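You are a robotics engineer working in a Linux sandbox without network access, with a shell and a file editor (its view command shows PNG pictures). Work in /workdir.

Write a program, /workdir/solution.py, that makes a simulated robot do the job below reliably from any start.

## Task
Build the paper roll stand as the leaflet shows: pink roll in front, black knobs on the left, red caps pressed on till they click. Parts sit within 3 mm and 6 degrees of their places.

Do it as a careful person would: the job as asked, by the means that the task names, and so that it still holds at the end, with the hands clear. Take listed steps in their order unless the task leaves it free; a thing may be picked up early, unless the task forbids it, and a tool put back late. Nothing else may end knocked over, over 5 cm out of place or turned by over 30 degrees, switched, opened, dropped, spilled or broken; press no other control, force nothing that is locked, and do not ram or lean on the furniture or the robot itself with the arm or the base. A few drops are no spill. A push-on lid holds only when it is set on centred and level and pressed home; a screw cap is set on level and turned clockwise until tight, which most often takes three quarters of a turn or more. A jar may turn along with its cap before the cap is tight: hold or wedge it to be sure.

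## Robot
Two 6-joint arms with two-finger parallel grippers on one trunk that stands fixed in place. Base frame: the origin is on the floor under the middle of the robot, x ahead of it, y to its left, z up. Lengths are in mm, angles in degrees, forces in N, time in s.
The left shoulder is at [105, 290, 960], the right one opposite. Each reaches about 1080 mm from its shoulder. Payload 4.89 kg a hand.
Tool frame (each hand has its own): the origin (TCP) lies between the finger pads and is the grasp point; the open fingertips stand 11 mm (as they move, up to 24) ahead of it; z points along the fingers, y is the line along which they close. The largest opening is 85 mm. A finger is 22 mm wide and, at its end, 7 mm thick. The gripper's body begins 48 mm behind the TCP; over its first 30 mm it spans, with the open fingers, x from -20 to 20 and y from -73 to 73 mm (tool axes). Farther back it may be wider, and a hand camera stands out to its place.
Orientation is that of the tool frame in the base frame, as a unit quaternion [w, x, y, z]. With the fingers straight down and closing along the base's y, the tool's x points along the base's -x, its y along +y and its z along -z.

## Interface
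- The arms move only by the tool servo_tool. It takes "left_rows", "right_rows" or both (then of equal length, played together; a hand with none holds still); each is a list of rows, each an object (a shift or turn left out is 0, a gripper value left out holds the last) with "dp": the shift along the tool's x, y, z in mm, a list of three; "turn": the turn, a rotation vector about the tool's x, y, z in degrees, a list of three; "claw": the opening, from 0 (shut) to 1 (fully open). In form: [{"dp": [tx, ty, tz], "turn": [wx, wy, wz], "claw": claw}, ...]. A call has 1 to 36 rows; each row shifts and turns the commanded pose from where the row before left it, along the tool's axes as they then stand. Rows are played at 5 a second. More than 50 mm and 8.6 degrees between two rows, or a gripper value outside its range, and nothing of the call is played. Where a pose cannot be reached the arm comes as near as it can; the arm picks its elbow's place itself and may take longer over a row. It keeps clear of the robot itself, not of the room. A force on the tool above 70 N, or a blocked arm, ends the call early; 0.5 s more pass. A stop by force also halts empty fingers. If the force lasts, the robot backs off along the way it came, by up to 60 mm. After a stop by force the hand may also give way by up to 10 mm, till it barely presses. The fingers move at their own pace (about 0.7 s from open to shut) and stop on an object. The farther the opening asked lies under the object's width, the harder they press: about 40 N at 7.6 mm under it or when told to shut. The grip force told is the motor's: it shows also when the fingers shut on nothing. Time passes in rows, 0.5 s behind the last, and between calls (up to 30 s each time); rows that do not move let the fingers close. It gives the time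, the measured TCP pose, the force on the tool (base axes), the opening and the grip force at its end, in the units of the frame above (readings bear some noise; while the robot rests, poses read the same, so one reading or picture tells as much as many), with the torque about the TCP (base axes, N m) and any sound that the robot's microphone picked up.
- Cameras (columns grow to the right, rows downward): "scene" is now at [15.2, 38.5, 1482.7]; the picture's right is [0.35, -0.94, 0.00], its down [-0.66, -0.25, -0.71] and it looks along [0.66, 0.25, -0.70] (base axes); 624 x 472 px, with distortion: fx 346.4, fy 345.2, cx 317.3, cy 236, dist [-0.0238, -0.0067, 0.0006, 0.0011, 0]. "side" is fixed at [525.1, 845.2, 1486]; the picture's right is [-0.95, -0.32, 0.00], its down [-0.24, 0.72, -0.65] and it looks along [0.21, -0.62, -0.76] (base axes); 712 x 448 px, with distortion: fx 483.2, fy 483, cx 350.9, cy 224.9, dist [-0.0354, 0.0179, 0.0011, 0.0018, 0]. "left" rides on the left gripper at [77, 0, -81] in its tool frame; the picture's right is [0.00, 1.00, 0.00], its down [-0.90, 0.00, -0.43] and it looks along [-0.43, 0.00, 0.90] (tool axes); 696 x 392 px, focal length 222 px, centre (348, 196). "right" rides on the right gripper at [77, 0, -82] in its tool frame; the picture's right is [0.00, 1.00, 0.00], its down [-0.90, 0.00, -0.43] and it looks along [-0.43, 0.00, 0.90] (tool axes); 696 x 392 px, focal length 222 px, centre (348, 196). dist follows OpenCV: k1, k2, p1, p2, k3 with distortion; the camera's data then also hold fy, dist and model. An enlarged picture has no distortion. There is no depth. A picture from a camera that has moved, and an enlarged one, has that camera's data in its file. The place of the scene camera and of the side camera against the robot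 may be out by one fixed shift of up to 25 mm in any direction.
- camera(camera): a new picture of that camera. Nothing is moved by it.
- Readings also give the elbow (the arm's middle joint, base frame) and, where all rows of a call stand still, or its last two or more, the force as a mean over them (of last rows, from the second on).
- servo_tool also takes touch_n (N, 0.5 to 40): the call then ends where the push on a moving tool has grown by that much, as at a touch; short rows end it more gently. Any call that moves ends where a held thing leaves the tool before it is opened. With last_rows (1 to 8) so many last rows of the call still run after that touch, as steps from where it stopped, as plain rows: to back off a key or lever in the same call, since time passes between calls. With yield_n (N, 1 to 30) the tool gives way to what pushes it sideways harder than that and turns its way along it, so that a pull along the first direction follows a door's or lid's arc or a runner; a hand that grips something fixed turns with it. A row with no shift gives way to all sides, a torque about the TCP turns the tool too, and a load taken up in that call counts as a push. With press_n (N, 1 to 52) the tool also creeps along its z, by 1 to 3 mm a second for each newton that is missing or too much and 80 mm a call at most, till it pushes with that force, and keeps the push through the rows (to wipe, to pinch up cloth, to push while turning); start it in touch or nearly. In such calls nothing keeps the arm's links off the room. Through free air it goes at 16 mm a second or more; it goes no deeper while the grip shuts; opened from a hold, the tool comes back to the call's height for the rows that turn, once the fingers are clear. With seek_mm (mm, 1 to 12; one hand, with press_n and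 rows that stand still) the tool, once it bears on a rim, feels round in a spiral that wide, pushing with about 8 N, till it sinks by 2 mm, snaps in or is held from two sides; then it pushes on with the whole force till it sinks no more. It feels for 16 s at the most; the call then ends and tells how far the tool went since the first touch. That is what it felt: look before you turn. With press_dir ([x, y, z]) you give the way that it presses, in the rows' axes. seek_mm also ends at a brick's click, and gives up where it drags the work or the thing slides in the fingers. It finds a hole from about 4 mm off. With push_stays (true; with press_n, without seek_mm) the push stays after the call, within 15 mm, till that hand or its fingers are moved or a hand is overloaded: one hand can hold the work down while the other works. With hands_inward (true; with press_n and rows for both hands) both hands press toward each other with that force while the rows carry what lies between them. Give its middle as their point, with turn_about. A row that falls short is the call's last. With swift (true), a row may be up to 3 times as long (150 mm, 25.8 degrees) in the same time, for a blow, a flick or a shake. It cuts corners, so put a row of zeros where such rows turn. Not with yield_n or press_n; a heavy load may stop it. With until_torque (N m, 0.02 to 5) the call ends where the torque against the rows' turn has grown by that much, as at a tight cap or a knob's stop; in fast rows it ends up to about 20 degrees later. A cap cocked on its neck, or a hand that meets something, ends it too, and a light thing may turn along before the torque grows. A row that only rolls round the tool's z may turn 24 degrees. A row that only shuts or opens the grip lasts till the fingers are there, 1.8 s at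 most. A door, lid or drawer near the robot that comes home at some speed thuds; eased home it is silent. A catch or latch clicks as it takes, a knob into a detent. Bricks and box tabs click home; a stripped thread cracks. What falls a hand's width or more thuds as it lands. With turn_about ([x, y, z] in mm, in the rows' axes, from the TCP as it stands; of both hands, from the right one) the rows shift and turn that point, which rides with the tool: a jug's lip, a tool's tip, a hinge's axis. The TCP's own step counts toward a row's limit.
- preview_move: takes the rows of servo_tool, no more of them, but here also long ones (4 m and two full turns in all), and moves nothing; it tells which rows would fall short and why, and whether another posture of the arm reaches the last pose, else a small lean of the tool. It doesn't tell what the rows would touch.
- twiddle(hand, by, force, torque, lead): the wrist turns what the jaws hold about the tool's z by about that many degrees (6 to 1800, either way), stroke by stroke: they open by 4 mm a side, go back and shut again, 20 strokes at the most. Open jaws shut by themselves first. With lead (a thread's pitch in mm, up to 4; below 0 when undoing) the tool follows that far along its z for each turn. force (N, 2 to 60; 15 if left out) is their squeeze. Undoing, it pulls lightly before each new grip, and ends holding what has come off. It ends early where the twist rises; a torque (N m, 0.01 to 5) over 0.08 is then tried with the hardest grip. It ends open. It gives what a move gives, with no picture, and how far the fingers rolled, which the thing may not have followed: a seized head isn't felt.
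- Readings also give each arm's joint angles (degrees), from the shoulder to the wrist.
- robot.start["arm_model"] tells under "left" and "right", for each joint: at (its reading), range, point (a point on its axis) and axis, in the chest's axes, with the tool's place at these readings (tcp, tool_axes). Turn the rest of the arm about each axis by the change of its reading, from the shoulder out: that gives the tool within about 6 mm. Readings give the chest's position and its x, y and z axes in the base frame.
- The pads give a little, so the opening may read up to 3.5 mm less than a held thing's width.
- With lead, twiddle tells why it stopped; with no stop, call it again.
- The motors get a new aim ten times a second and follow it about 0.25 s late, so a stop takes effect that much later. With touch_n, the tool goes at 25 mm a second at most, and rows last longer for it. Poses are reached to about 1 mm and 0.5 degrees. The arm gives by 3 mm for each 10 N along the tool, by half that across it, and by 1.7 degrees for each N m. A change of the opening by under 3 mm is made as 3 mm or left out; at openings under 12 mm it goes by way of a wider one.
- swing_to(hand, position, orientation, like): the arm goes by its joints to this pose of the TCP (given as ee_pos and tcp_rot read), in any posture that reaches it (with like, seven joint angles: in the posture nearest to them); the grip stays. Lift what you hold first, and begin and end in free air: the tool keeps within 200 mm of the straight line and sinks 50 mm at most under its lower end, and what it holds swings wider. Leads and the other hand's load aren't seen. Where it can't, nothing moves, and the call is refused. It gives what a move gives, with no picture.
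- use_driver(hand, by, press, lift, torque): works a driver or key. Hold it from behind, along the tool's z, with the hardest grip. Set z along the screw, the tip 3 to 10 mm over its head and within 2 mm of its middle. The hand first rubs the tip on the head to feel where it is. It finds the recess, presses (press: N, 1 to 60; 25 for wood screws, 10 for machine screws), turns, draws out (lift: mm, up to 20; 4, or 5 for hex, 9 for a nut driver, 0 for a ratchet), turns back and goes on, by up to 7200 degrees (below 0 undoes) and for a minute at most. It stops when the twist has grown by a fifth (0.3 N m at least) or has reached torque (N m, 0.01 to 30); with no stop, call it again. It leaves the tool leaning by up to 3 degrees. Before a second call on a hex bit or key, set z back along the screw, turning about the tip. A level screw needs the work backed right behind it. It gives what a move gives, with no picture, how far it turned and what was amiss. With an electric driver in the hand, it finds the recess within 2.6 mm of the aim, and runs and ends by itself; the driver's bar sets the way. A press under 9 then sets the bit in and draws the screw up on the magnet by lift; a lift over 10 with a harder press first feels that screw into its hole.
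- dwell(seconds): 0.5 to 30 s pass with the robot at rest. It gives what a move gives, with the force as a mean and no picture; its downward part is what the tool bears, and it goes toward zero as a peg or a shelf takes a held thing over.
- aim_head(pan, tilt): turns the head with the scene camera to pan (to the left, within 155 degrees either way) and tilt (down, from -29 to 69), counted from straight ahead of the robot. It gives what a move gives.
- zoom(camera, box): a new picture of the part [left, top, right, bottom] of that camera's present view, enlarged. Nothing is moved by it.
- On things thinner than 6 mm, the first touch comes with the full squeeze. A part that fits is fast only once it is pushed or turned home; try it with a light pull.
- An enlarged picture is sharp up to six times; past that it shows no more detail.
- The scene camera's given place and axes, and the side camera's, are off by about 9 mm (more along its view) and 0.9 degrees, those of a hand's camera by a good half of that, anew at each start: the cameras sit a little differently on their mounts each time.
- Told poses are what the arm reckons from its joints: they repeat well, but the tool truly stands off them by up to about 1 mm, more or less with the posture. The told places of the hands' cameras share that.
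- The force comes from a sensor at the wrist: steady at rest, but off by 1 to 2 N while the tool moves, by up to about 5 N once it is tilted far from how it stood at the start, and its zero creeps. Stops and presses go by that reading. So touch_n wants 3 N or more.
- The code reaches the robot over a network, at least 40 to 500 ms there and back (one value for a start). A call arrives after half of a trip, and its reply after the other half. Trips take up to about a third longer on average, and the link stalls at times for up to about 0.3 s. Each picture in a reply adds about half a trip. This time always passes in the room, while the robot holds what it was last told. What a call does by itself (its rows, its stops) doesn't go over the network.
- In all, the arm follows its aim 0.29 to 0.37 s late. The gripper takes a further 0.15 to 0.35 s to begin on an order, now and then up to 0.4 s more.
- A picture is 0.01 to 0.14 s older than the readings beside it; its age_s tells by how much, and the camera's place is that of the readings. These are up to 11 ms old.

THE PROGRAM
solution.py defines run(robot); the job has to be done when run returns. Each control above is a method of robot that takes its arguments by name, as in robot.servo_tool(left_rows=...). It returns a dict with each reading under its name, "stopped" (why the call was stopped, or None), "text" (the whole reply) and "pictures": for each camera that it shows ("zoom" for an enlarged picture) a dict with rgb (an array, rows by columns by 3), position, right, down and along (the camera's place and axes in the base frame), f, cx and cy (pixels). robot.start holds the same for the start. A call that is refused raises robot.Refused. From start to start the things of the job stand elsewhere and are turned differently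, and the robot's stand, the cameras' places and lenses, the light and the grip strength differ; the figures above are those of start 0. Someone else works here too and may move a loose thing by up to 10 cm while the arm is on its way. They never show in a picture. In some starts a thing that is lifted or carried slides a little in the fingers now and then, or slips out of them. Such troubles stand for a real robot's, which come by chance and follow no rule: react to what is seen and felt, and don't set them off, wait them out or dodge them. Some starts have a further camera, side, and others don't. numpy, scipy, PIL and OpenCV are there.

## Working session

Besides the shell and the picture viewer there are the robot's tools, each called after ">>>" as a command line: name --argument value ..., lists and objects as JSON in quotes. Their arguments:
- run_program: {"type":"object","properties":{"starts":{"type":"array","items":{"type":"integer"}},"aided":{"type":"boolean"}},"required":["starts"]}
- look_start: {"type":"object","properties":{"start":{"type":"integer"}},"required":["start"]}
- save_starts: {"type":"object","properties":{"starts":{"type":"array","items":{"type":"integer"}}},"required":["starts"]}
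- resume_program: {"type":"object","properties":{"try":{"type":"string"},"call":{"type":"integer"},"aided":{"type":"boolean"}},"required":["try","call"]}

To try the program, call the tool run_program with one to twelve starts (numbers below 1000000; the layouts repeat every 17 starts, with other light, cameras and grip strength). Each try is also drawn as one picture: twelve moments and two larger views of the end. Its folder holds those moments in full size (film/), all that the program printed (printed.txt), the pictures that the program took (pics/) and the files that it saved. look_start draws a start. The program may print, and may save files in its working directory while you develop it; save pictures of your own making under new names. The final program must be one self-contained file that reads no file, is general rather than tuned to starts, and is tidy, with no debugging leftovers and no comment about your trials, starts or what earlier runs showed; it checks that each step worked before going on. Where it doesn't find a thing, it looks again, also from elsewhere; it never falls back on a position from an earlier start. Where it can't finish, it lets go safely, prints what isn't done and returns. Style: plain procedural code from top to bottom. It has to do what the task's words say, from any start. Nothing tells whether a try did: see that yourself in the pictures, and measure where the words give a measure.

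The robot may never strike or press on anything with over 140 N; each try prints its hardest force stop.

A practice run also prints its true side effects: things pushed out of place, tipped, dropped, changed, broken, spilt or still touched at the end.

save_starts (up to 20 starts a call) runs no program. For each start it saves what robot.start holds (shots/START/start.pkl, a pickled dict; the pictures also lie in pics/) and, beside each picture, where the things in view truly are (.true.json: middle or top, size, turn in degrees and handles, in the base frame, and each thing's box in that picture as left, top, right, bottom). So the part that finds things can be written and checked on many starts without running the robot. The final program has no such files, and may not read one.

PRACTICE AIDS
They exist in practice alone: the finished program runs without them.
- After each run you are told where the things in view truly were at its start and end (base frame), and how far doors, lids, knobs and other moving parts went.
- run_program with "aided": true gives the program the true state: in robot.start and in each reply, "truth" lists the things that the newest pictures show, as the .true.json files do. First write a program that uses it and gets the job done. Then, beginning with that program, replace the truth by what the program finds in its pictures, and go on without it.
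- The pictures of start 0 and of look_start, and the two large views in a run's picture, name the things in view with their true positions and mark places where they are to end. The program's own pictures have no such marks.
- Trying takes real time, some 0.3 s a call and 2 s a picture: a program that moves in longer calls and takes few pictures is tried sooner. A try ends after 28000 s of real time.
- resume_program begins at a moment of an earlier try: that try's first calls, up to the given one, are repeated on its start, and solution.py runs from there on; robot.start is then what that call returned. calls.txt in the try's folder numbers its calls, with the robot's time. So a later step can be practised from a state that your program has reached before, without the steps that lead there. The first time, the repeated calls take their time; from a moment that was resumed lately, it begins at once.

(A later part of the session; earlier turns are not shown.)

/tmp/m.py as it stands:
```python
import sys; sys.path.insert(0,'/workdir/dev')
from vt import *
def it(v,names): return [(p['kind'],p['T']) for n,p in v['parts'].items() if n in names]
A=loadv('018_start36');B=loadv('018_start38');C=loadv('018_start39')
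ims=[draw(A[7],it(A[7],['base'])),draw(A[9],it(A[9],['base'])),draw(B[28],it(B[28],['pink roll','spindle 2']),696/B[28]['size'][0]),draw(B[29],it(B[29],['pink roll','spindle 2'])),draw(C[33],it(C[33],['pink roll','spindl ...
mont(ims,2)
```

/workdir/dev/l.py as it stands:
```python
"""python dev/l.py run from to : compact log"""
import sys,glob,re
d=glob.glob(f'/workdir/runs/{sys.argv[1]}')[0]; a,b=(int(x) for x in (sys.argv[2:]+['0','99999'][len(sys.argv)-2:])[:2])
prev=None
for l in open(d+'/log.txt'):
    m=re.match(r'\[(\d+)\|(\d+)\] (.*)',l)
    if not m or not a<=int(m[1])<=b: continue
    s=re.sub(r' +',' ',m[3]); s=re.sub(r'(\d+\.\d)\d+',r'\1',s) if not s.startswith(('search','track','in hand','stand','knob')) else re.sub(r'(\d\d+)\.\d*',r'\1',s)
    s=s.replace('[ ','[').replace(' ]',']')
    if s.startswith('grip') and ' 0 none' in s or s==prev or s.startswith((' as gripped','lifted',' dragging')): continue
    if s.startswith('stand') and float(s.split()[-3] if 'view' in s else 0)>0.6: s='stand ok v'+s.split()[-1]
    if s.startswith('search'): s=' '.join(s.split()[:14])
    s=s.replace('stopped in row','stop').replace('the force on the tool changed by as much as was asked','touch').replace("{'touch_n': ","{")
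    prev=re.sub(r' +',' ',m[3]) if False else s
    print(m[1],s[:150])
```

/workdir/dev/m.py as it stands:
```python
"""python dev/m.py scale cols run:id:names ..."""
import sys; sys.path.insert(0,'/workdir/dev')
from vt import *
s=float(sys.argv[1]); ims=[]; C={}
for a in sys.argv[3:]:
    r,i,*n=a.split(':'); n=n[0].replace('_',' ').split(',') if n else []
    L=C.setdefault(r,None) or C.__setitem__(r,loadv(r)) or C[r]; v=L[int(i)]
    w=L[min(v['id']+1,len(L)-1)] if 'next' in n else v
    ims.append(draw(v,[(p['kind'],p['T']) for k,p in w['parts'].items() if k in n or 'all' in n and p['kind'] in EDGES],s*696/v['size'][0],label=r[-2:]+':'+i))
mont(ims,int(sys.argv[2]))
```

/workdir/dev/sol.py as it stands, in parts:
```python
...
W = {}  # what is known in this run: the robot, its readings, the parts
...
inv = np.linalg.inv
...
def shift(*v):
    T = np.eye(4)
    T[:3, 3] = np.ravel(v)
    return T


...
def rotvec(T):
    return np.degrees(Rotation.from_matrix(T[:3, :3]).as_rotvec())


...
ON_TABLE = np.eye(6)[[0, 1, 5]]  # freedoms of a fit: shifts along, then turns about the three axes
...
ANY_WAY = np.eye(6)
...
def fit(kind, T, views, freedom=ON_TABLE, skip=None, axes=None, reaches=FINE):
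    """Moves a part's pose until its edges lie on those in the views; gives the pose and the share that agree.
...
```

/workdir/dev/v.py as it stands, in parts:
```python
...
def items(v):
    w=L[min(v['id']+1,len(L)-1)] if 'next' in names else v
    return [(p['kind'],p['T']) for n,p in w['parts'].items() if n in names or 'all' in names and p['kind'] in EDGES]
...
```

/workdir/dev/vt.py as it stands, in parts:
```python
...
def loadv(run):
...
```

```bash
cd /workdir; cat dev/vt.py; cat > /tmp/t1.py <<'E'
import sys; sys.path.insert(0,'/workdir/dev')
from vt import *
import sol
L=loadv('030_start112')
v=L[12]; W['parts']={k:dict(p) for k,p in v['parts'].items()}; W['built']=[]; W['table']=v['table']
st=W['parts']['base']['T']
for dy in (0,7,14,20):
    T,a=fit('stand',st@shift(0,dy,0),[v],ON_TABLE,None,st)
    T2,a2=fit('stand',T,[v],ANY_WAY,None,T,(2.5,1.5,1,1))
    print(dy,(inv(st)@T)[:3,3],a,(inv(st)@T2)[:3,3],rotvec(inv(st)@T2),a2)
E
OMP_NUM_THREADS=1 python /tmp/t1.py; python dev/m.py 1.3 2 030_start112:12:base,next 030_start112:14:base,next
```

```text
import pickle,sys,glob,numpy as np,cv2
sys.path.insert(0,'/workdir/dev')
import sol
from sol import *
def loadv(run):
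    L=[]
    d=run if '/' in run else glob.glob(f'/workdir/runs/{run}*')[0]
    with open(d+'/views.pkl','rb') as f:
        while True:
            try: v=pickle.load(f)
            except EOFError: break
            L.append(v)
    return L
def opened(v):
    if 'rgb' not in v:
        v['rgb']=cv2.imdecode(v['png'],1); v['image']=cv2.GaussianBlur(v['rgb'].astype(np.float32),(0,0),0.8)
    return v
def draw(v,items=(),s=1.0,gamma=0.8,label=None):
    v=opened(v)
    im=cv2.resize((255*(v['rgb']/255)**gamma).astype(np.uint8),None,fx=s,fy=s,interpolation=cv2.INTER_CUBIC if s>1 else cv2.INTER_AREA)
    for it in items:
        kind,T=it[:2]; col=it[2] if len(it)>2 else (0,255,0)
        P,D=outline(kind,T,v)
        for u in project(v,P)[0]: cv2.circle(im,tuple(np.round(((u+.5)*s-.5)*8).astype(int)),5,col,-1,cv2.LINE_AA,3)
    cv2.putText(im,str(v.get('id','') if label is None else label),(4,16),0,.55,(255,0,0),2)
    return im
def mont(ims,cols,path='/workdir/pics/a.png'):
    h=max(i.shape[0] for i in ims);w=max(i.shape[1] for i in ims)
    out=np.zeros((h*((len(ims)+cols-1)//cols),w*cols,3),np.uint8)
    for k,i in enumerate(ims): out[k//cols*h:k//cols*h+i.shape[0],k%cols*w:k%cols*w+i.shape[1]]=i
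    cv2.imwrite(path,out[:,:,::-1])
def truthT(t,table=740):
    c=np.array(t['centre']);n=t['name'];y=t['yaw']
    foot=shift(c[0],c[1],table)
    if n=='roll stand base': return 'base',foot@turn(Z,y)
    if n=='slotted side': return 'side',foot@turn(Z,y)
    if n=='notched bar': return 'bar',foot@turn(Z,y)
    if n.endswith('paper roll'): return n.split()[0],shift(c)@turn(Z,y+90)
    if n=='spindle cap': return 'cap',foot@turn(Y,-90)
    if n=='spindle':
        return 'spindle',shift(c)@turn(Z,wrap(y,180)-90)@shift(-91,0,0)
    if n=='spindle rest': return 'rest',foot@turn(Z,y+90)
    if n=='roll cradle': return 'cradle',foot@turn(Z,y+90)
    return None,None
def restore(L,i,hand=None):
    v=opened(L[i]); W.clear(); W.update(parts={n:dict(p) for n,p in v['parts'].items()},table=v['table'],built=[],lost=[]); DEV['log']=sys.stdout
    for h in HANDS:
        vs=[opened(u) for u in L[:12] if u['hand']==h and u['f']<230]
        W[h]={'white':table_white(vs[:3]) if vs else None,'load':{}}
    return vTraceback (most recent call last):
  File "/tmp/t1.py", line 8, in <module>
    T,a=fit('stand',st@shift(0,dy,0),[v],ON_TABLE,None,st)
        ~~~^^^^^^^^^^^^^^^^^^^^^^^^^^^^^^^^^^^^^^^^^^^^^^^
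  File "/workdir/dev/sol.py", line 617, in fit
    offset, found = edge_offsets(view, pixels, normals, span)
                    ~~~~~~~~~~~~^^^^^^^^^^^^^^^^^^^^^^^^^^^^^
  File "/workdir/dev/sol.py", line 591, in edge_offsets
    colours = np.stack([map_coordinates(view['image'][..., k], [spots[..., 1], spots[..., 0]], order=1, mode='nearest')
                                        ~~~~^^^^^^^^^
KeyError: 'image'
```

```bash
cd /workdir; sed -i 's/v=L\[12\];/v=opened(L[12]);/' /tmp/t1.py; OMP_NUM_THREADS=1 python /tmp/t1.py
```

```text
0 [0.11 0.51 0.  ] 0.8535564853556485 [ 0.32  0.49 -0.33] [-0.17  0.02  3.48] 0.8744769874476988
7 [-0.72 14.1   0.  ] 0.9832635983263598 [-0.61 14.36 -0.22] [-0.09  0.09  3.52] 0.99581589958159
14 [-0.72 14.1   0.  ] 0.9832635983263598 [-0.61 14.36 -0.22] [-0.09  0.09  3.52] 0.99581589958159
20 [-0.72 14.1   0.  ] 0.9832635983263598 [-0.61 14.36 -0.22] [-0.09  0.09  3.52] 0.99581589958159
```

View /workdir/pics/a.png

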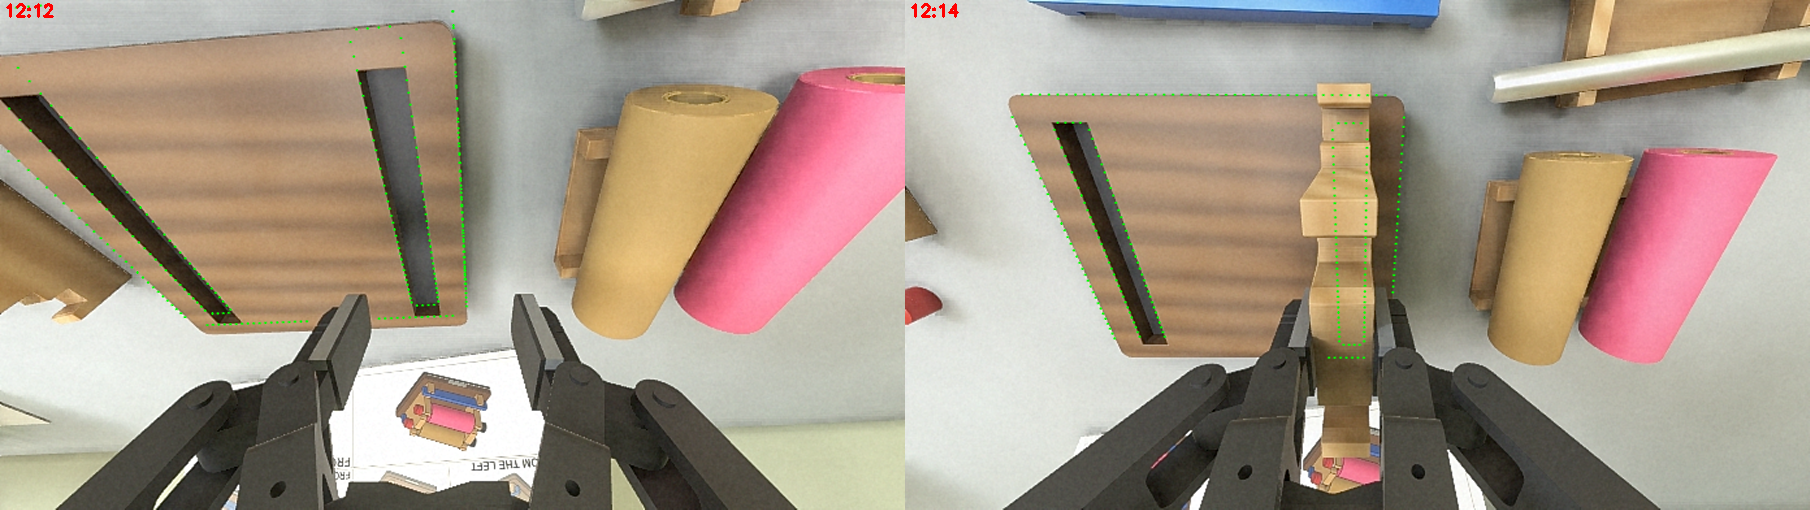

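```bash
cd /workdir; cat runs/030_start130/printed.txt | head -30; python dev/l.py 030_start130 | grep -v "stand ok\|track \|^20 \|^1[0-9] " | cut -c1-200 | head -90
```

```text
build_in: side 2 slipped (test)
build_in: side 1 slipped out of the fingers
build_in: bar 1 slipped (test)
build_in: the left hand fell short of its goal
build_in: bar 1 slipped (test)
build_in: the left hand fell short of its goal
build_in: the left hand fell short of its goal
build_in: the left hand fell short of its goal
build_in: the left hand fell short of its goal
build_in: the left hand fell short of its goal
build_in: the left hand fell short of its goal
build_in: the left hand fell short of its goal
Not finished: the left hand fell short of its goal.  Parts not built in: bar 1, bar 2, pink roll, brown roll, spindle 1, spindle 2, cap 1, cap 2
0 search base [774 -519 740] up [0. 0. 1.] [0.91 0.91 0.91 0.91 0.91
6 camera left [0.7 0.5 5.4] [-0.0 0.2 -0.4] 1.0
6 camera right [4.8 -1.2 4.4] [0.3 -0.4 0.1] 0.9
25 search base [761 -518 740] up [0. 0. 1.] [0.48 0.37 0.32 0.26 0.24
25 table 737.7
25 search bar 1 [542 -430 737] up [0. 0. 1.] [0.46 0.43 0.39 0.36
25 search bar 2 [650 -414 737] up [0. 0. 1.] [0.43 0.3 0.3 0.22]
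25 search pink roll [967 -374 771] up [0. 0. 1.] [0.61 0.41 0.28 0.28
25 search side 1 [509 -595 737] up [0. 0. 1.] [0.53 0.52 0.37 0.36
25 search side 2 [589 -590 737] up [0. 0. 1.] [0.52 0.36 0.34 0.29
25 search brown roll [908 -420 771] up [0. 0. 1.] [0.59 0.5 0.35 0.33
25 search spindle 1 [906 -187 759] up [0. 0. 1.] [0.52 0.52 0.52 0.5
25 search spindle 2 [876 -149 759] up [0. 0. 1.] [0.5 0.49 0.49 0.45
25 search cap 1 [509 -670 737] up [1. 0. 0.] [0.67 0.26]
25 search cap 2 [476 -628 737] up [1. 0. 0.] [0.68 0.26]
59 label 0.8 0.2 0.2 view 8
59 grip side 1 84 0.3 [0. 0. 88.1] z [0. 0. -1.] room 8 8
59 grip side 2 148 0.4 [0. 0. 88.1] z [0. 0. -1.] room 5.5 8
69  right {6} [588.6 -590.6 825.9] F [-0.2 0.2 0.2] w 29.0 
72 closed 19.9 F [0.4 0.4 0.3] 28.3
78 TEST DROP ['side 2'] [630.5 -542.5 896.]
78 TROUBLE side 2 slipped (test)
93 search side 2 [593 -583 746] up [-0.93 0.01 0.38] [0.7 0.7 0.7 0.7
133 search side 2 [593 -584 745] up [-0.92 0. 0.38] [0.58 0.58 0.58 0.57
133 grip side 2 88 3.5 [-13.9 0. 93.9] z [-0.2 -0.2 -0.9] room 8 8
133 grip side 1 84 0.3 [0. 0. 88.1] z [0. 0. -1.] room 8 8
133 grip side 2 88 3.5 [-13.9 0. 93.9] z [-0.2 -0.2 -0.9] room 8 8
133 grip side 2 144 none
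133 grip side 2 196 4.0 [-13.9 0. 93.9] z [-0.2 -0.2 -0.9] room 8 8
173  right {6} [652.2 -527.7 795.1] F [-0.2 -0.1 -1.6] w 55.3 
175 closed 51.1 F [-0.3 0.5 -1.4] 27.6
185 in hand side 2 [-0.11 0. -0.19] [0. 0.36 0.] 0.7 view 16
190  right {4} [770. -527.9 856.5] F [-2.8 0.4 -1.6] w 51.1 stop 5 (right hand): touch
196 grip side 2 168 0.6 [0. 0. 88.1] z [0. -0. -1.] room 8 8
209  right {6} [778.9 -537.7 849.8] F [-0.4 0.1 0.4] w 31.1 
211 closed 19.9 F [-0.3 0.4 0.6] 27.2
216 in hand side 2 [-0.54 0. 0.18] [0. 0.16 -0.] 0.82 view 19
220  right {5} [704.5 -462.5 847.3] F [-0.3 0.4 -2.] w 19.9 stop 5 (right hand): touch
220 seat side 2 0 [0.9 -0.1 11.1] [-0.3 0.4 -2.]
224 in hand side 2 [-0.11 0. -0.03] [0. 0.19 0.] 0.75 view 20
228  right {5} [703.3 -462.7 846.6] F [-1.1 -0.7 -1.6] w 19.9 stop 5 (right hand): touch
228 seat side 2 0 [0.3 0.0 10.5] [-1.1 -0.7 -1.6]
232  right {'press_n': 10, 'seek_mm': 4, 'press_dir': [0.0, 0.0, 0.9]} [703.3 -462.3 835.6] F [-0.4 -0.6 0.9] w 19.9 the right tool went since the first t
232 seek side 2 [0.4 0.3 -0.4]
248 misfits {'side 2': 0.4}
248 grip side 1 84 0.3 [0. 0. 88.1] z [0. 0. -1.] room 8 8
262  right {6} [510.6 -595.5 826.8] F [0. 0. -0.8] w 30.8 
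264 closed 19.9 F [-0.4 0.3 -0.8] 28.9
266  right {} [510.4 -595.5 866.6] F [-0.5 0.1 -0.7] w 10.8 stop 6 (right hand): the held thing left the tool; the commanded pose is now the measured one
266 TROUBLE side 1 slipped out of the fingers
283 search side 1 [509 -594 737] up [0. 0. 1.] [0.68 0.39 0.37]
293 search side 1 [509 -594 737] up [0. 0. 1.] [0.58 0.58 0.58 0.58
293 grip side 1 58 0.0 [0. 0. 88.1] z [0. 0. -1.] room 8 8
293 grip side 1 84 0.3 [0. 0. 88.1] z [0. 0. -1.] room 8 8
311  right {6} [510. -594.8 825.9] F [-0.6 0. -0.2] w 31.1 
313 closed 19.9 F [-0.6 0.4 -0.4] 27.3
323 in hand side 1 [-0.09 0. -0.54] [-0. 0.35 0.] 0.78 view 30
329  right {5} [821.1 -579.7 835.4] F [0. 0. 0.1] w 19.9 stop 8 (right hand): touch
329 seat side 1 0 [-0.4 -0.2 -0.3] [0. 0. 0.1]
345 misfits {'side 1': 0.4}
345 grip bar 1 172 0.5 [0. 0. 28.8] z [0. 0. -1.] room 6.5 8
345 grip bar 2 172 none
345 grip bar 1 172 0.5 [0. 0. 28.8] z [0. 0. -1.] room 6.5 8
357  right {6} [543.9 -431.5 765.9] F [-0.2 0.6 -0.3] w 22.8 
359 closed 11.9 F [0.1 0.2 -0.5] 25.9
367 TEST DROP ['bar 1'] [693.2 -453. 896.2]
367 TROUBLE bar 1 slipped (test)
381 search bar 1 [636 -442 797] up [-0.49 0.87 0.] [0.88 0.88 0.87 0.67
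393 search bar 1 [636 -442 797] up [-0.5 0.87 -0.01] [0.74 0.55 0.55 0.55
393 search bar 2 [653 -417 739] up [0. 0.01 1.] [0.69 0.69 0.69 0.56
414 search bar 2 [654 -417 737] up [0. 0. 1.] [0.66 0.66 0.66 0.66
414 grip bar 1 62 0.1 [-45. 19.5 11.] z [0.5 -0.0 -0.8] room 8 8
414 grip bar 1 2 14.6 [98.1 21.0 11.] z [0.7 -0.0 -0.7] room 5.7 5.7
414 grip bar 1 62 0.1 [-45. 19.5 11.] z [0.5 -0.0 -0.8] room 8 8
414 grip bar 1 2 14.6 [98.1 21.0 11.] z [0.7 -0.0 -0.7] room 5.7 5.7
414 grip bar 2 172 none
414 grip bar 1 21 0.1 [-45. 19.5 11.] z [0.5 -0.0 -0.8] room 8 8
414 grip bar 1 17 0.1 [45. 19.5 11.] z [0.5 -0.0 -0.8] room 8 8
414 grip bar 1 2 14.6 [98.1 21.0 11.] z [0.7 -0.0 -0.7] room 5.7 5.7
414 grip bar 1 38 22.2 [98.1 21.0 11.] z [0.7 -0.0 -0.7] room 5.7 8
446  left {} [540. -330. 907.2] F [1.1 -0.4 0.3] w 60.5 left hand out of reach, approached as far as the arm can: row 14 (row 14: the arm would meet the o
446 TROUBLE the left hand fell short of its goal
455 grip bar 1 62 0.1 [-45. 19.5 11.] z [0.5 -0.0 -0.8] room 8 8
455 grip bar 1 2 14.6 [98.1 21.0 11.] z [0.7 -0.0 -0.7] room 5.7 5.7
455 grip bar 2 172 none
455 grip bar 1 21 0.1 [-45. 19.5 11.] z [0.5 -0.0 -0.8] room 8 8
455 grip bar 1 17 0.1 [45. 19.5 11.] z [0.5 -0.0 -0.8] room 8 8
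455 grip bar 1 2 14.6 [98.1 21.0 11.] z [0.7 -0.0 -0.7] room 5.7 5.7
455 grip bar 1 38 22.2 [98.1 21.0 11.] z [0.7 -0.0 -0.7] room 5.7 8
496  left {6} [543. -429.4 765.8] F [2.2 1.2 -1.1] w 32.5 
```

```bash
cd /workdir; grep -n "out of reach\|TEST DROP\|TROUBLE" runs/030_start130/log.txt | cut -c1-420; python - <<'E'
import sys; sys.path.insert(0,'/workdir/dev')
from vt import *
L=loadv('030_start130')
for v in L:
    if v['id']>=36: print(v['id'],v['hand'],v['n'],v['tool'][:3,3],v['tool'][:3,2])
E
```

```text
41:[78|24] TEST DROP ['side 2'] [ 630.5 -542.5  896. ]
42:[78|24] TROUBLE side 2 slipped (test)
103:[266|83] TROUBLE side 1 slipped out of the fingers
144:[367|124] TEST DROP ['bar 1'] [ 693.2 -453.   896.2]
145:[367|124] TROUBLE bar 1 slipped (test)
168:[446|146]     left {} [ 540.  -330.   907.2] F [ 1.1 -0.4  0.3] w 60.5 left hand out of reach, approached as far as the arm can: row 14 (row 14: the arm would meet the other arm; short by 3.0 mm and 2.0 degrees)
169:[446|146] TROUBLE the left hand fell short of its goal
190:[506|160] TEST DROP ['bar 1'] [ 552.9 -279.7  842.1]
191:[506|160] TROUBLE bar 1 slipped (test)
192:[509|162]     left {} [ 551.6 -277.9  857. ] F [ 4.6 -1.3 -2.2] w 46.5 left hand out of reach, approached as far as the arm can: row 2 (row 2: the arm would meet the other arm; short by 12.0 mm and 0.0 degrees)
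193:[511|163]     left {} [ 551.6 -277.9  856.9] F [ 4.5 -1.1 -2.3] w 85.0 left hand out of reach, approached as far as the arm can: row 1 (row 1: the arm would meet the other arm; short by 30.0 mm and 0.0 degrees)
194:[512|164]     left {} [ 551.6 -277.8  856.9] F [ 4.6 -1.2 -2.2] w 85.0 left hand out of reach, approached as far as the arm can: row 1 (row 1: the arm would meet the other arm; short by 41.0 mm and 4.0 degrees)
195:[514|165]     left {} [ 551.6 -277.9  856.9] F [ 4.3 -1.2 -2.4] w 85.0 left hand out of reach, approached as far as the arm can: row 1 (row 1: the arm would meet the other arm; short by 17.0 mm and 4.0 degrees)
196:[514|165] TROUBLE the left hand fell short of its goal
197:[516|167]     left {} [ 551.6 -277.9  856.9] F [ 4.6 -1.2 -2.5] w 85.0 left hand out of reach, approached as far as the arm can: row 1 (row 1: the arm would meet the other arm; short by 13.0 mm and 0.0 degrees)
198:[518|168]     left {} [ 551.6 -277.9  856.9] F [ 4.6 -1.3 -2.3] w 85.0 left hand out of reach, approached as far as the arm can: row 1 (row 1: the arm would meet the other arm; short by 30.0 mm and 0.0 degrees)
199:[519|169]     left {} [ 551.6 -277.9  856.9] F [ 4.5 -1.2 -2.2] w 85.0 left hand out of reach, approached as far as the arm can: row 1 (row 1: the arm would meet the other arm; short by 41.0 mm and 4.0 degrees)
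200:[520|170]     left {} [ 551.6 -277.8  856.9] F [ 4.5 -1.1 -2.3] w 85.0 left hand out of reach, approached as far as the arm can: row 1 (row 1: the arm would meet the other arm; short by 17.0 mm and 4.0 degrees)
201:[520|170] TROUBLE the left hand fell short of its goal
202:[523|172]     left {} [ 551.6 -277.9  856.9] F [ 4.7 -1.2 -2.1] w 85.0 left hand out of reach, approached as far as the arm can: row 1 (row 1: the arm would meet the other arm; short by 13.0 mm and 0.0 degrees)
203:[524|173]     left {} [ 551.6 -277.9  856.9] F [ 4.5 -1.3 -2.2] w 85.0 left hand out of reach, approached as far as the arm can: row 1 (row 1: the arm would meet the other arm; short by 30.0 mm and 0.0 degrees)
204:[525|174]     left {} [ 551.6 -277.8  856.9] F [ 4.5 -1.4 -2.2] w 85.0 left hand out of reach, approached as far as the arm can: row 1 (row 1: the arm would meet the other arm; short by 41.0 mm and 4.0 degrees)
205:[526|175]     left {} [ 551.6 -277.9  856.9] F [ 4.3 -1.3 -2.2] w 85.0 left hand out of reach, approached as far as the arm can: row 1 (row 1: the arm would meet the other arm; short by 17.0 mm and 4.0 degrees)
206:[526|175] TROUBLE the left hand fell short of its goal
207:[529|177]     left {} [ 551.6 -277.9  856.9] F [ 4.4 -1.6 -2.3] w 85.0 left hand out of reach, approached as far as the arm can: row 1 (row 1: the arm would meet the other arm; short by 13.0 mm and 0.0 degrees)
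208:[530|178]     left {} [ 551.6 -277.9  856.9] F [ 4.3 -1.4 -2.4] w 85.0 left hand out of reach, approached as far as the arm can: row 1 (row 1: the arm would meet the other arm; short by 30.0 mm and 0.0 degrees)
209:[532|179]     left {} [ 551.6 -277.9  856.9] F [ 4.5 -1.4 -2.2] w 85.0 left hand out of reach, approached as far as the arm can: row 1 (row 1: the arm would meet the other arm; short by 41.0 mm and 4.0 degrees)
210:[533|180]     left {} [ 551.6 -277.8  856.9] F [ 4.5 -1.5 -2.3] w 85.0 left hand out of reach, approached as far as the arm can: row 1 (row 1: the arm would meet the other arm; short by 17.0 mm and 4.0 degrees)
211:[533|180] TROUBLE the left hand fell short of its goal
212:[536|182]     left {} [ 551.6 -277.9  856.9] F [ 4.4 -1.3 -2.5] w 85.0 left hand out of reach, approached as far as the arm can: row 1 (row 1: the arm would meet the other arm; short by 13.0 mm and 0.0 degrees)
213:[537|183]     left {} [ 551.6 -277.8  856.9] F [ 4.5 -1.4 -2.4] w 85.0 left hand out of reach, approached as far as the arm can: row 1 (row 1: the arm would meet the other arm; short by 30.0 mm and 0.0 degrees)
214:[538|184]     left {} [ 551.6 -277.9  856.9] F [ 4.3 -1.1 -2.2] w 85.0 left hand out of reach, approached as far as the arm can: row 1 (row 1: the arm would meet the other arm; short by 41.0 mm and 4.0 degrees)
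215:[539|185]     left {} [ 551.6 -277.8  856.9] F [ 4.2 -1.3 -2.2] w 85.0 left hand out of reach, approached as far as the arm can: row 1 (row 1: the arm would meet the other arm; short by 17.0 mm and 4.0 degrees)
216:[539|185] TROUBLE the left hand fell short of its goal
217:[542|187]     left {} [ 551.6 -277.8  856.9] F [ 4.3 -1.3 -2.3] w 85.0 left hand out of reach, approached as far as the arm can: row 1 (row 1: the arm would meet the other arm; short by 13.0 mm and 0.0 degrees)
218:[543|188]     left {} [ 551.6 -277.9  856.9] F [ 4.4 -1.2 -2.4] w 85.0 left hand out of reach, approached as far as the arm can: row 1 (row 1: the arm would meet the other arm; short by 31.0 mm and 0.0 degrees)
219:[544|189]     left {} [ 551.6 -277.9  856.9] F [ 4.6 -1.4 -2.1] w 85.0 left hand out of reach, approached as far as the arm can: row 1 (row 1: the arm would meet the other arm; short by 41.0 mm and 4.0 degrees)
220:[545|190]     left {} [ 551.6 -277.9  856.9] F [ 4.5 -1.3 -2.3] w 85.0 left hand out of reach, approached as far as the arm can: row 1 (row 1: the arm would meet the other arm; short by 17.0 mm and 4.0 degrees)
221:[545|190] TROUBLE the left hand fell short of its goal
222:[548|192]     left {} [ 551.6 -277.8  856.9] F [ 4.4 -1.2 -2.1] w 85.0 left hand out of reach, approached as far as the arm can: row 1 (row 1: the arm would meet the other arm; short by 13.0 mm and 0.0 degrees)
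223:[549|193]     left {} [ 551.6 -277.9  856.9] F [ 4.3 -1.2 -2.4] w 85.0 left hand out of reach, approached as far as the arm can: row 1 (row 1: the arm would meet the other arm; short by 31.0 mm and 0.0 degrees)
224:[551|194]     left {} [ 551.6 -277.8  856.9] F [ 4.6 -1.3 -2.3] w 85.0 left hand out of reach, approached as far as the arm can: row 1 (row 1: the arm would meet the other arm; short by 41.0 mm and 4.0 degrees)
225:[552|195]     left {} [ 551.6 -277.9  856.9] F [ 4.5 -1.3 -2.3] w 85.0 left hand out of reach, approached as far as the arm can: row 1 (row 1: the arm would meet the other arm; short by 17.0 mm and 4.0 degrees)
226:[552|195] TROUBLE the left hand fell short of its goal
227:[555|197]     left {} [ 551.6 -277.9  856.9] F [ 4.3 -1.5 -2.4] w 85.0 left hand out of reach, approached as far as the arm can: row 1 (row 1: the arm would meet the other arm; short by 13.0 mm and 0.0 degrees)
36 right 133 [ 670.9 -339.   936.6] [ 0.  0. -1.]
37 right 135 [ 653.1 -297.9  955.8] [ 0. -0. -1.]
38 right 137 [ 645.2 -557.8  956.3] [-0.  0. -1.]
39 right 139 [ 577.6 -309.2  909.1] [ 0.  0. -1.]
40 right 141 [ 566.9 -488.2  965.8] [ 0.61 -0.09 -0.79]
41 left 145 [ 585.8 -291.7 1000.9] [ 0.36 -0.5  -0.79]
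42 right 149 [ 776.8 -523.   946.4] [-0.  0. -1.]
43 left 155 [ 542.8 -430.4  820.6] [ 0.7  -0.01 -0.71]
```

View /workdir/runs/030_start130/film.png

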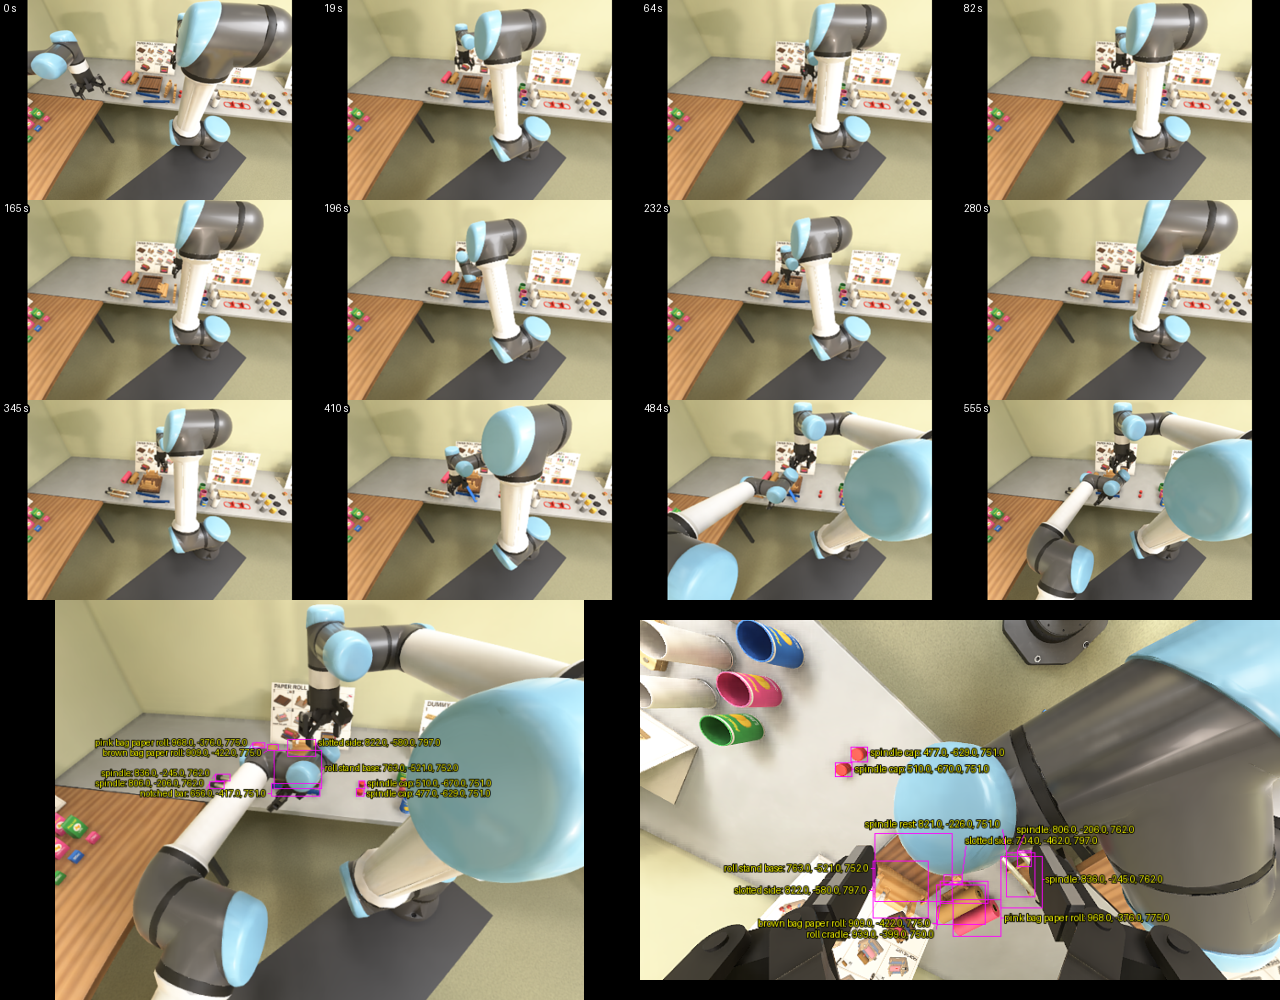

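```bash
cd /workdir; for r in 027 028 029 030; do stat -c '%y %n' runs/${r}_*/solution.py | sort | head -1; stat -c '%y %n' runs/${r}_*/film.png | sort | tail -1; done; cat runs/030_start113/printed.txt | head -30; python dev/l.py 030_start113 700 99999| grep -v "stand ok\|track base\|track side\|track bar\|press \[" | cut -c1-170 | head -120
```

```text
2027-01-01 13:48:38.632762288 +0000 runs/027_start120/solution.py
1970-01-01 00:00:00.000000000 +0000 runs/027_start130/film.png
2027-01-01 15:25:27.063290488 +0000 runs/028_start142/solution.py
1970-01-01 00:00:00.000000000 +0000 runs/028_start142/film.png
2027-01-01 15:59:25.188903378 +0000 runs/029_start118/solution.py
1970-01-01 00:00:00.000000000 +0000 runs/029_start130/film.png
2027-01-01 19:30:01.426331745 +0000 runs/030_start117/solution.py
1970-01-01 00:00:00.000000000 +0000 runs/030_start143/film.png
build_in: side 1 slipped (test)
build_in: side 2 slipped (test)
press_cap: cap 2 slipped (test)
press_cap: cap 2 is not where it was
press_cap: cap 2 did not stay where it was laid
press_cap: cap 2 is not where it was
press_cap: cap 2 is not where it was
press_cap: cap 2 is not where it was
press_cap: cap 2 cannot be got at
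press_cap: the fingers met something on their way to cap 2
press_cap: the fingers met something on their way to cap 2
press_cap: the fingers met something on their way to cap 2
Not finished: the fingers met something on their way to cap 2.  Parts not built in: cap 2
700 track brown roll [3.19 0.79 0.] [-0. -0. -0.64] 0.86 view 68
700 knob 0.83 [-153 -0.62 -3.5] view 68
714  right {6} [515.1 -593.6 776.] F [-1. 3.6 0.8] w 0.0 
722 track brown roll [0.39 -0.08 0.] [0. -0. 0.08] 0.85 view 69
722 knob 0.85 [-102 0. -1.5] view 69
722 grip brown roll 250 3.1 [0. 2.1 12.2] z [-0.1 -0.1 -0.9] room 8 1.7
729 track brown roll [0.12 0.14 0.] [-0. 0. -0.13] 0.81 view 70
733  right {6} [617.4 -695.3 776.5] F [-0.1 0.3 0.9] w 63.2 
736 closed 51.7 F [-1.4 1.9 2.9] 35.9
745 in hand brown roll [-0.16 0. -0.13] [0. 0.05 -0.] 0.91 view 71
752  right {5} [703.4 -484.5 836.7] F [0.2 -0.5 -1.3] w 51.7 stop 20 (right hand): touch
752 seat brown roll 0 [-0.3 -0.1 0.5] [0.2 -0.5 -1.3]
763 track brown roll [0.45 -0.04 -0.7] [0. 0. -0.] 0.84 view 72
763 track spindle 1 [0.12 -0.69 -0.02] [0. 0. -0.] 0.64 view 72
763 misfits {'brown roll': 0.8, 'spindle 1': 6.8}
774  right {6} [749.1 -357.4 841.] F [1.1 2.4 0.5] w 0.0 
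783 track brown roll [2.61 0.34 -0.06] [0. 0. -0.] 0.91 view 74
783 track spindle 1 [0.01 0.14 0.03] [0. 0. -0.] 0.62 view 74
783 misfits {'brown roll': 3.2, 'spindle 1': 1.4}
783 SAVED rolls
783 grip cap 1 674 0.2 [28.8 0. 6.9] z [0.4 -0.4 -0.7] room 5.8 5.8
788 track cap 1 [0. 0.38 -1.39] [-0. 0. -0.] 0.84 view 76
793  right {6} [473.5 -626.1 768.4] F [-0.4 3.8 1.9] w 36.0 
796 closed 25.6 F [-0.3 3.8 2.1] 35.9
803 in hand cap 1 [0.06 -0. -1.26] [0. 0.2 -0.] 0.96 view 78
816  left {6} [736.9 -353. 835.] F [0.3 -0.8 -0.4] w 0.0 
819  right {8} [655.3 -605.3 830.4] F [0.3 -2. 3.] w 25.6 
821  left {} [736.9 -353. 835.2] F [0.1 -0.6 -0.8] w 0.0 
822  left {} [736.9 -353. 835.2] F [0.1 -0.8 -0.7] w 0.0 
823  left {} [737. -353. 835.1] F [0.3 -0.7 -0.9] w 0.0 
825  left {} [737.7 -352. 834.8] F [1.4 0.7 -0.5] w 0.0 
826  left {} [737.8 -352.1 835.2] F [2.1 3.7 -0.4] w 0.0 
828  left {} [738.1 -352. 834.9] F [3.1 6. -0.4] w 0.0 
829  left {} [738. -351.2 835.5] F [4.3 8.3 -0.7] w 0.0 
831  left {} [737.1 -351.5 835.2] F [4.9 10.7 -0.5] w 0.0 heard: snap
832  left {} [737.6 -349.1 835.1] F [0.4 -1. -0.5] w 0.0 
839 grip cap 2 708 0.6 [28.8 0. 6.9] z [-0.1 -0.6 -0.7] room 5.8 5.8
851 track cap 2 [0. 0.21 -0.95] [0. -0. 0.] 0.87 view 79
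856  right {6} [510.5 -665.7 767.5] F [-0.1 2.3 1.2] w 36.4 
859 closed 25.2 F [0.1 2.1 1.2] 35.3
864 TEST DROP ['cap 2'] [548.5 -632.7 820.4]
864 TROUBLE cap 2 slipped (test)
881 search cap 2 [557 -577 761] up [-1. 0. 0.] [0.92 0.45 0.45 0.45
889 search cap 2 [557 -577 761] up [-1. 0. 0.] [0.82 0.81 0.81 0.8
889 grip cap 2 16 none
889 slide free cap 2 [-35. -60.6 -0.] right [557.1 -577.9 785.4] [0. 0. -1.]
902  right {5} [557.5 -577.9 786.] F [0.5 1.1 1.6] w 0.0 stop 11 (right hand): touch
906  slid [0.5 0.8 1.2]
915 search cap 2 [555 -581 761] up [-1. 0. 0.] [0.92 0.61 0.46 0.46
923 search cap 2 [555 -581 761] up [-1. 0. 0.] [0.84 0.84 0.83 0.83
923 grip cap 2 16 none
923 slide free cap 2 [-60.6 -35. -0.] right [555.4 -581.1 785.4] [0. 0. -1.]
936  right {5} [555.8 -580.9 785.6] F [0.5 1. 1.7] w 0.0 stop 11 (right hand): touch
940  slid [1.2 0.7 -0.3]
949 search cap 2 [556 -579 761] up [-1. 0. 0.] [0.95 0.74 0.48 0.47
957 search cap 2 [557 -579 761] up [-1. 0. 0.] [0.79 0.79 0.78 0.7
957 grip cap 2 16 none
957 slide free cap 2 [-60.6 -35. -0.] right [557.0 -579.4 785.4] [0. 0. -1.]
970  right {5} [556.7 -579.5 785.8] F [0.6 1.2 1.6] w 0.0 stop 11 (right hand): touch
974  slid [0.9 0.7 0.4]
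978 grip cap 2 459 14.5 [-5.2 0. 13.8] z [0.1 -0.7 -0.6] room 5.7 3.2
987 track cap 2 [-0. -0. 0.] [0. 0. 0.] 0.0 view 93
987 TROUBLE cap 2 is not where it was
1004 search cap 2 [557 -579 761] up [-1. 0. 0.] [0.96 0.63 0.43 0.43
1012 search cap 2 [557 -579 761] up [-1. 0. 0.] [0.88 0.88 0.87 0.86
1012 grip cap 2 16 none
1012 slide free cap 2 [-35. -60.6 -0.] right [557.1 -579.6 785.4] [0. 0. -1.]
1026  right {5} [556.9 -579.5 785.8] F [0.1 1.2 1.4] w 0.0 stop 11 (right hand): touch
1029  slid [0.7 1.7 1.1]
1038 search cap 2 [555 -583 761] up [-1. 0. 0.] [0.91 0.51 0.46 0.46
1046 search cap 2 [555 -583 761] up [-1. 0. 0.] [0.82 0.82 0.81 0.81
1046 grip cap 2 16 none
1046 slide free cap 2 [-60.6 -35. -0.] right [555.1 -583.2 785.4] [0. 0. -1.]
1059  right {5} [554.3 -583.6 785.8] F [0.6 1.4 1.1] w 0.0 stop 11 (right hand): touch
1063  slid [1.7 1.7 1.2]
1072 search cap 2 [555 -583 761] up [-1. 0. 0.] [0.92 0.71 0.48 0.43
1080 search cap 2 [555 -583 760] up [-1. 0.02 0.01] [0.88 0.88 0.88 0.88
1080 grip cap 2 16 11.6 [-5.2 0. 13.8] z [-0.2 0.7 -0.6] room 4.6 0.7
1080 grip cap 2 510 14.7 [-5.2 0. 13.8] z [0.6 0.4 -0.6] room 4.9 3.2
1093 track cap 2 [0.03 0.27 -1.72] [-0. 0. 0.] 0.87 view 107
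1098  right {6} [545.2 -590.1 766.2] F [0.2 2.6 3.7] w 34.7 
1100 closed 25.9 F [0.8 1.7 3.5] 29.7
1112 in hand cap 2 [1.74 0. -3.83] [0. -2.71 0.] 0.86 view 108
1116  right {4} [592.9 -705.9 776.4] F [0.9 -0.7 6.8] w 25.6 stop 2 (right hand): touch
1122 track cap 2 [-12 -4.81 0.] [-0. 0. 4.23] 0.32 view 109
1122 TROUBLE cap 2 did not stay where it was laid
1139 search cap 2 [591 -701 761] up [-1. 0. 0.] [0.97 0.61 0.5 0.46
1150 search cap 2 [592 -701 761] up [-1. 0. 0.] [0.87 0.86 0.86 0.85
1150 grip cap 2 30 none
1150 slide free cap 2 [-70. -0. -0.] right [592.2 -701.7 785.3] [0. 0. -1.]
1167  right {5} [592. -701.7 785.9] F [0.7 1. 1.9] w 0.0 stop 11 (right hand): touch
1170  slid [0.9 1. 0.7]
1180 search cap 2 [588 -701 761] up [-1. 0. 0.] [0.93 0.57 0.46 0.45
1191 search cap 2 [588 -702 761] up [-1. 0. 0.] [0.76 0.76 0.76 0.75
1191 grip cap 2 30 none
1191 slide free cap 2 [-30.3 17.5 -0.] right [588.6 -702.0 785.3] [0. 0. -1.]
1207  right {5} [589.3 -702.3 786.] F [0.7 1.4 1.6] w 0.0 stop 11 (right hand): touch
1210  slid [0.9 0.2 0.7]
1219 search cap 2 [582 -698 761] up [-1. 0. 0.] [0.97 0.62 0.46 0.45
1232 search cap 2 [583 -699 761] up [-1. 0. 0.] [0.8 0.79 0.79 0.71
1232 grip cap 2 30 none
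1232 slide free cap 2 [-33.8 9.0 -0.] right [583.1 -699.4 785.3] [0. 0. -1.]
1248  right {5} [583.3 -699.3 785.9] F [0.5 1.6 1.4] w 0.0 stop 11 (right hand): touch
1250  slid [1.2 1.2 1.5]
1254 grip cap 2 510 17.2 [-5.2 0. 13.8] z [-0.7 -0.2 -0.6] room 5.7 3.2
1270 track cap 2 [-0. -15 1.89] [-0. 0. 0.] 0.15 view 123
1270 TROUBLE cap 2 is not where it was
1294 search cap 2 [574 -697 761] up [-1. 0. 0.] [0.97 0.69 0.45 0.43
1307 search cap 2 [575 -697 761] up [-1. 0. 0.] [0.86 0.86 0.86 0.76
1307 grip cap 2 30 none
1307 slide free cap 2 [-35. -0. -0.] right [575.2 -697.4 785.3] [0. 0. -1.]
1324  right {5} [575.6 -696.8 785.9] F [1. 1.3 2.5] w 0.0 stop 11 (right hand): touch
1326  slid [1.1 0.7 0.9]
1336 search cap 2 [572 -697 761] up [-1. 0. 0.] [0.98 0.56 0.47 0.44
1345 search cap 2 [572 -698 760] up [-1. 0.02 0.01] [0.88 0.88 0.88 0.87
1345 grip cap 2 16 none
1345 slide free cap 2 [-41.6 56.2 -0.] right [572.8 -697.9 784.7] [0. 0. -1.]
1359  right {5} [573.3 -698. 786.] F [0.9 1.2 1.8] w 0.0 stop 11 (right hand): touch
1362  slid [1.5 0.1 1.]
1372 search cap 2 [570 -696 761] up [-1. 0. 0.] [0.93 0.79 0.49 0.46
```

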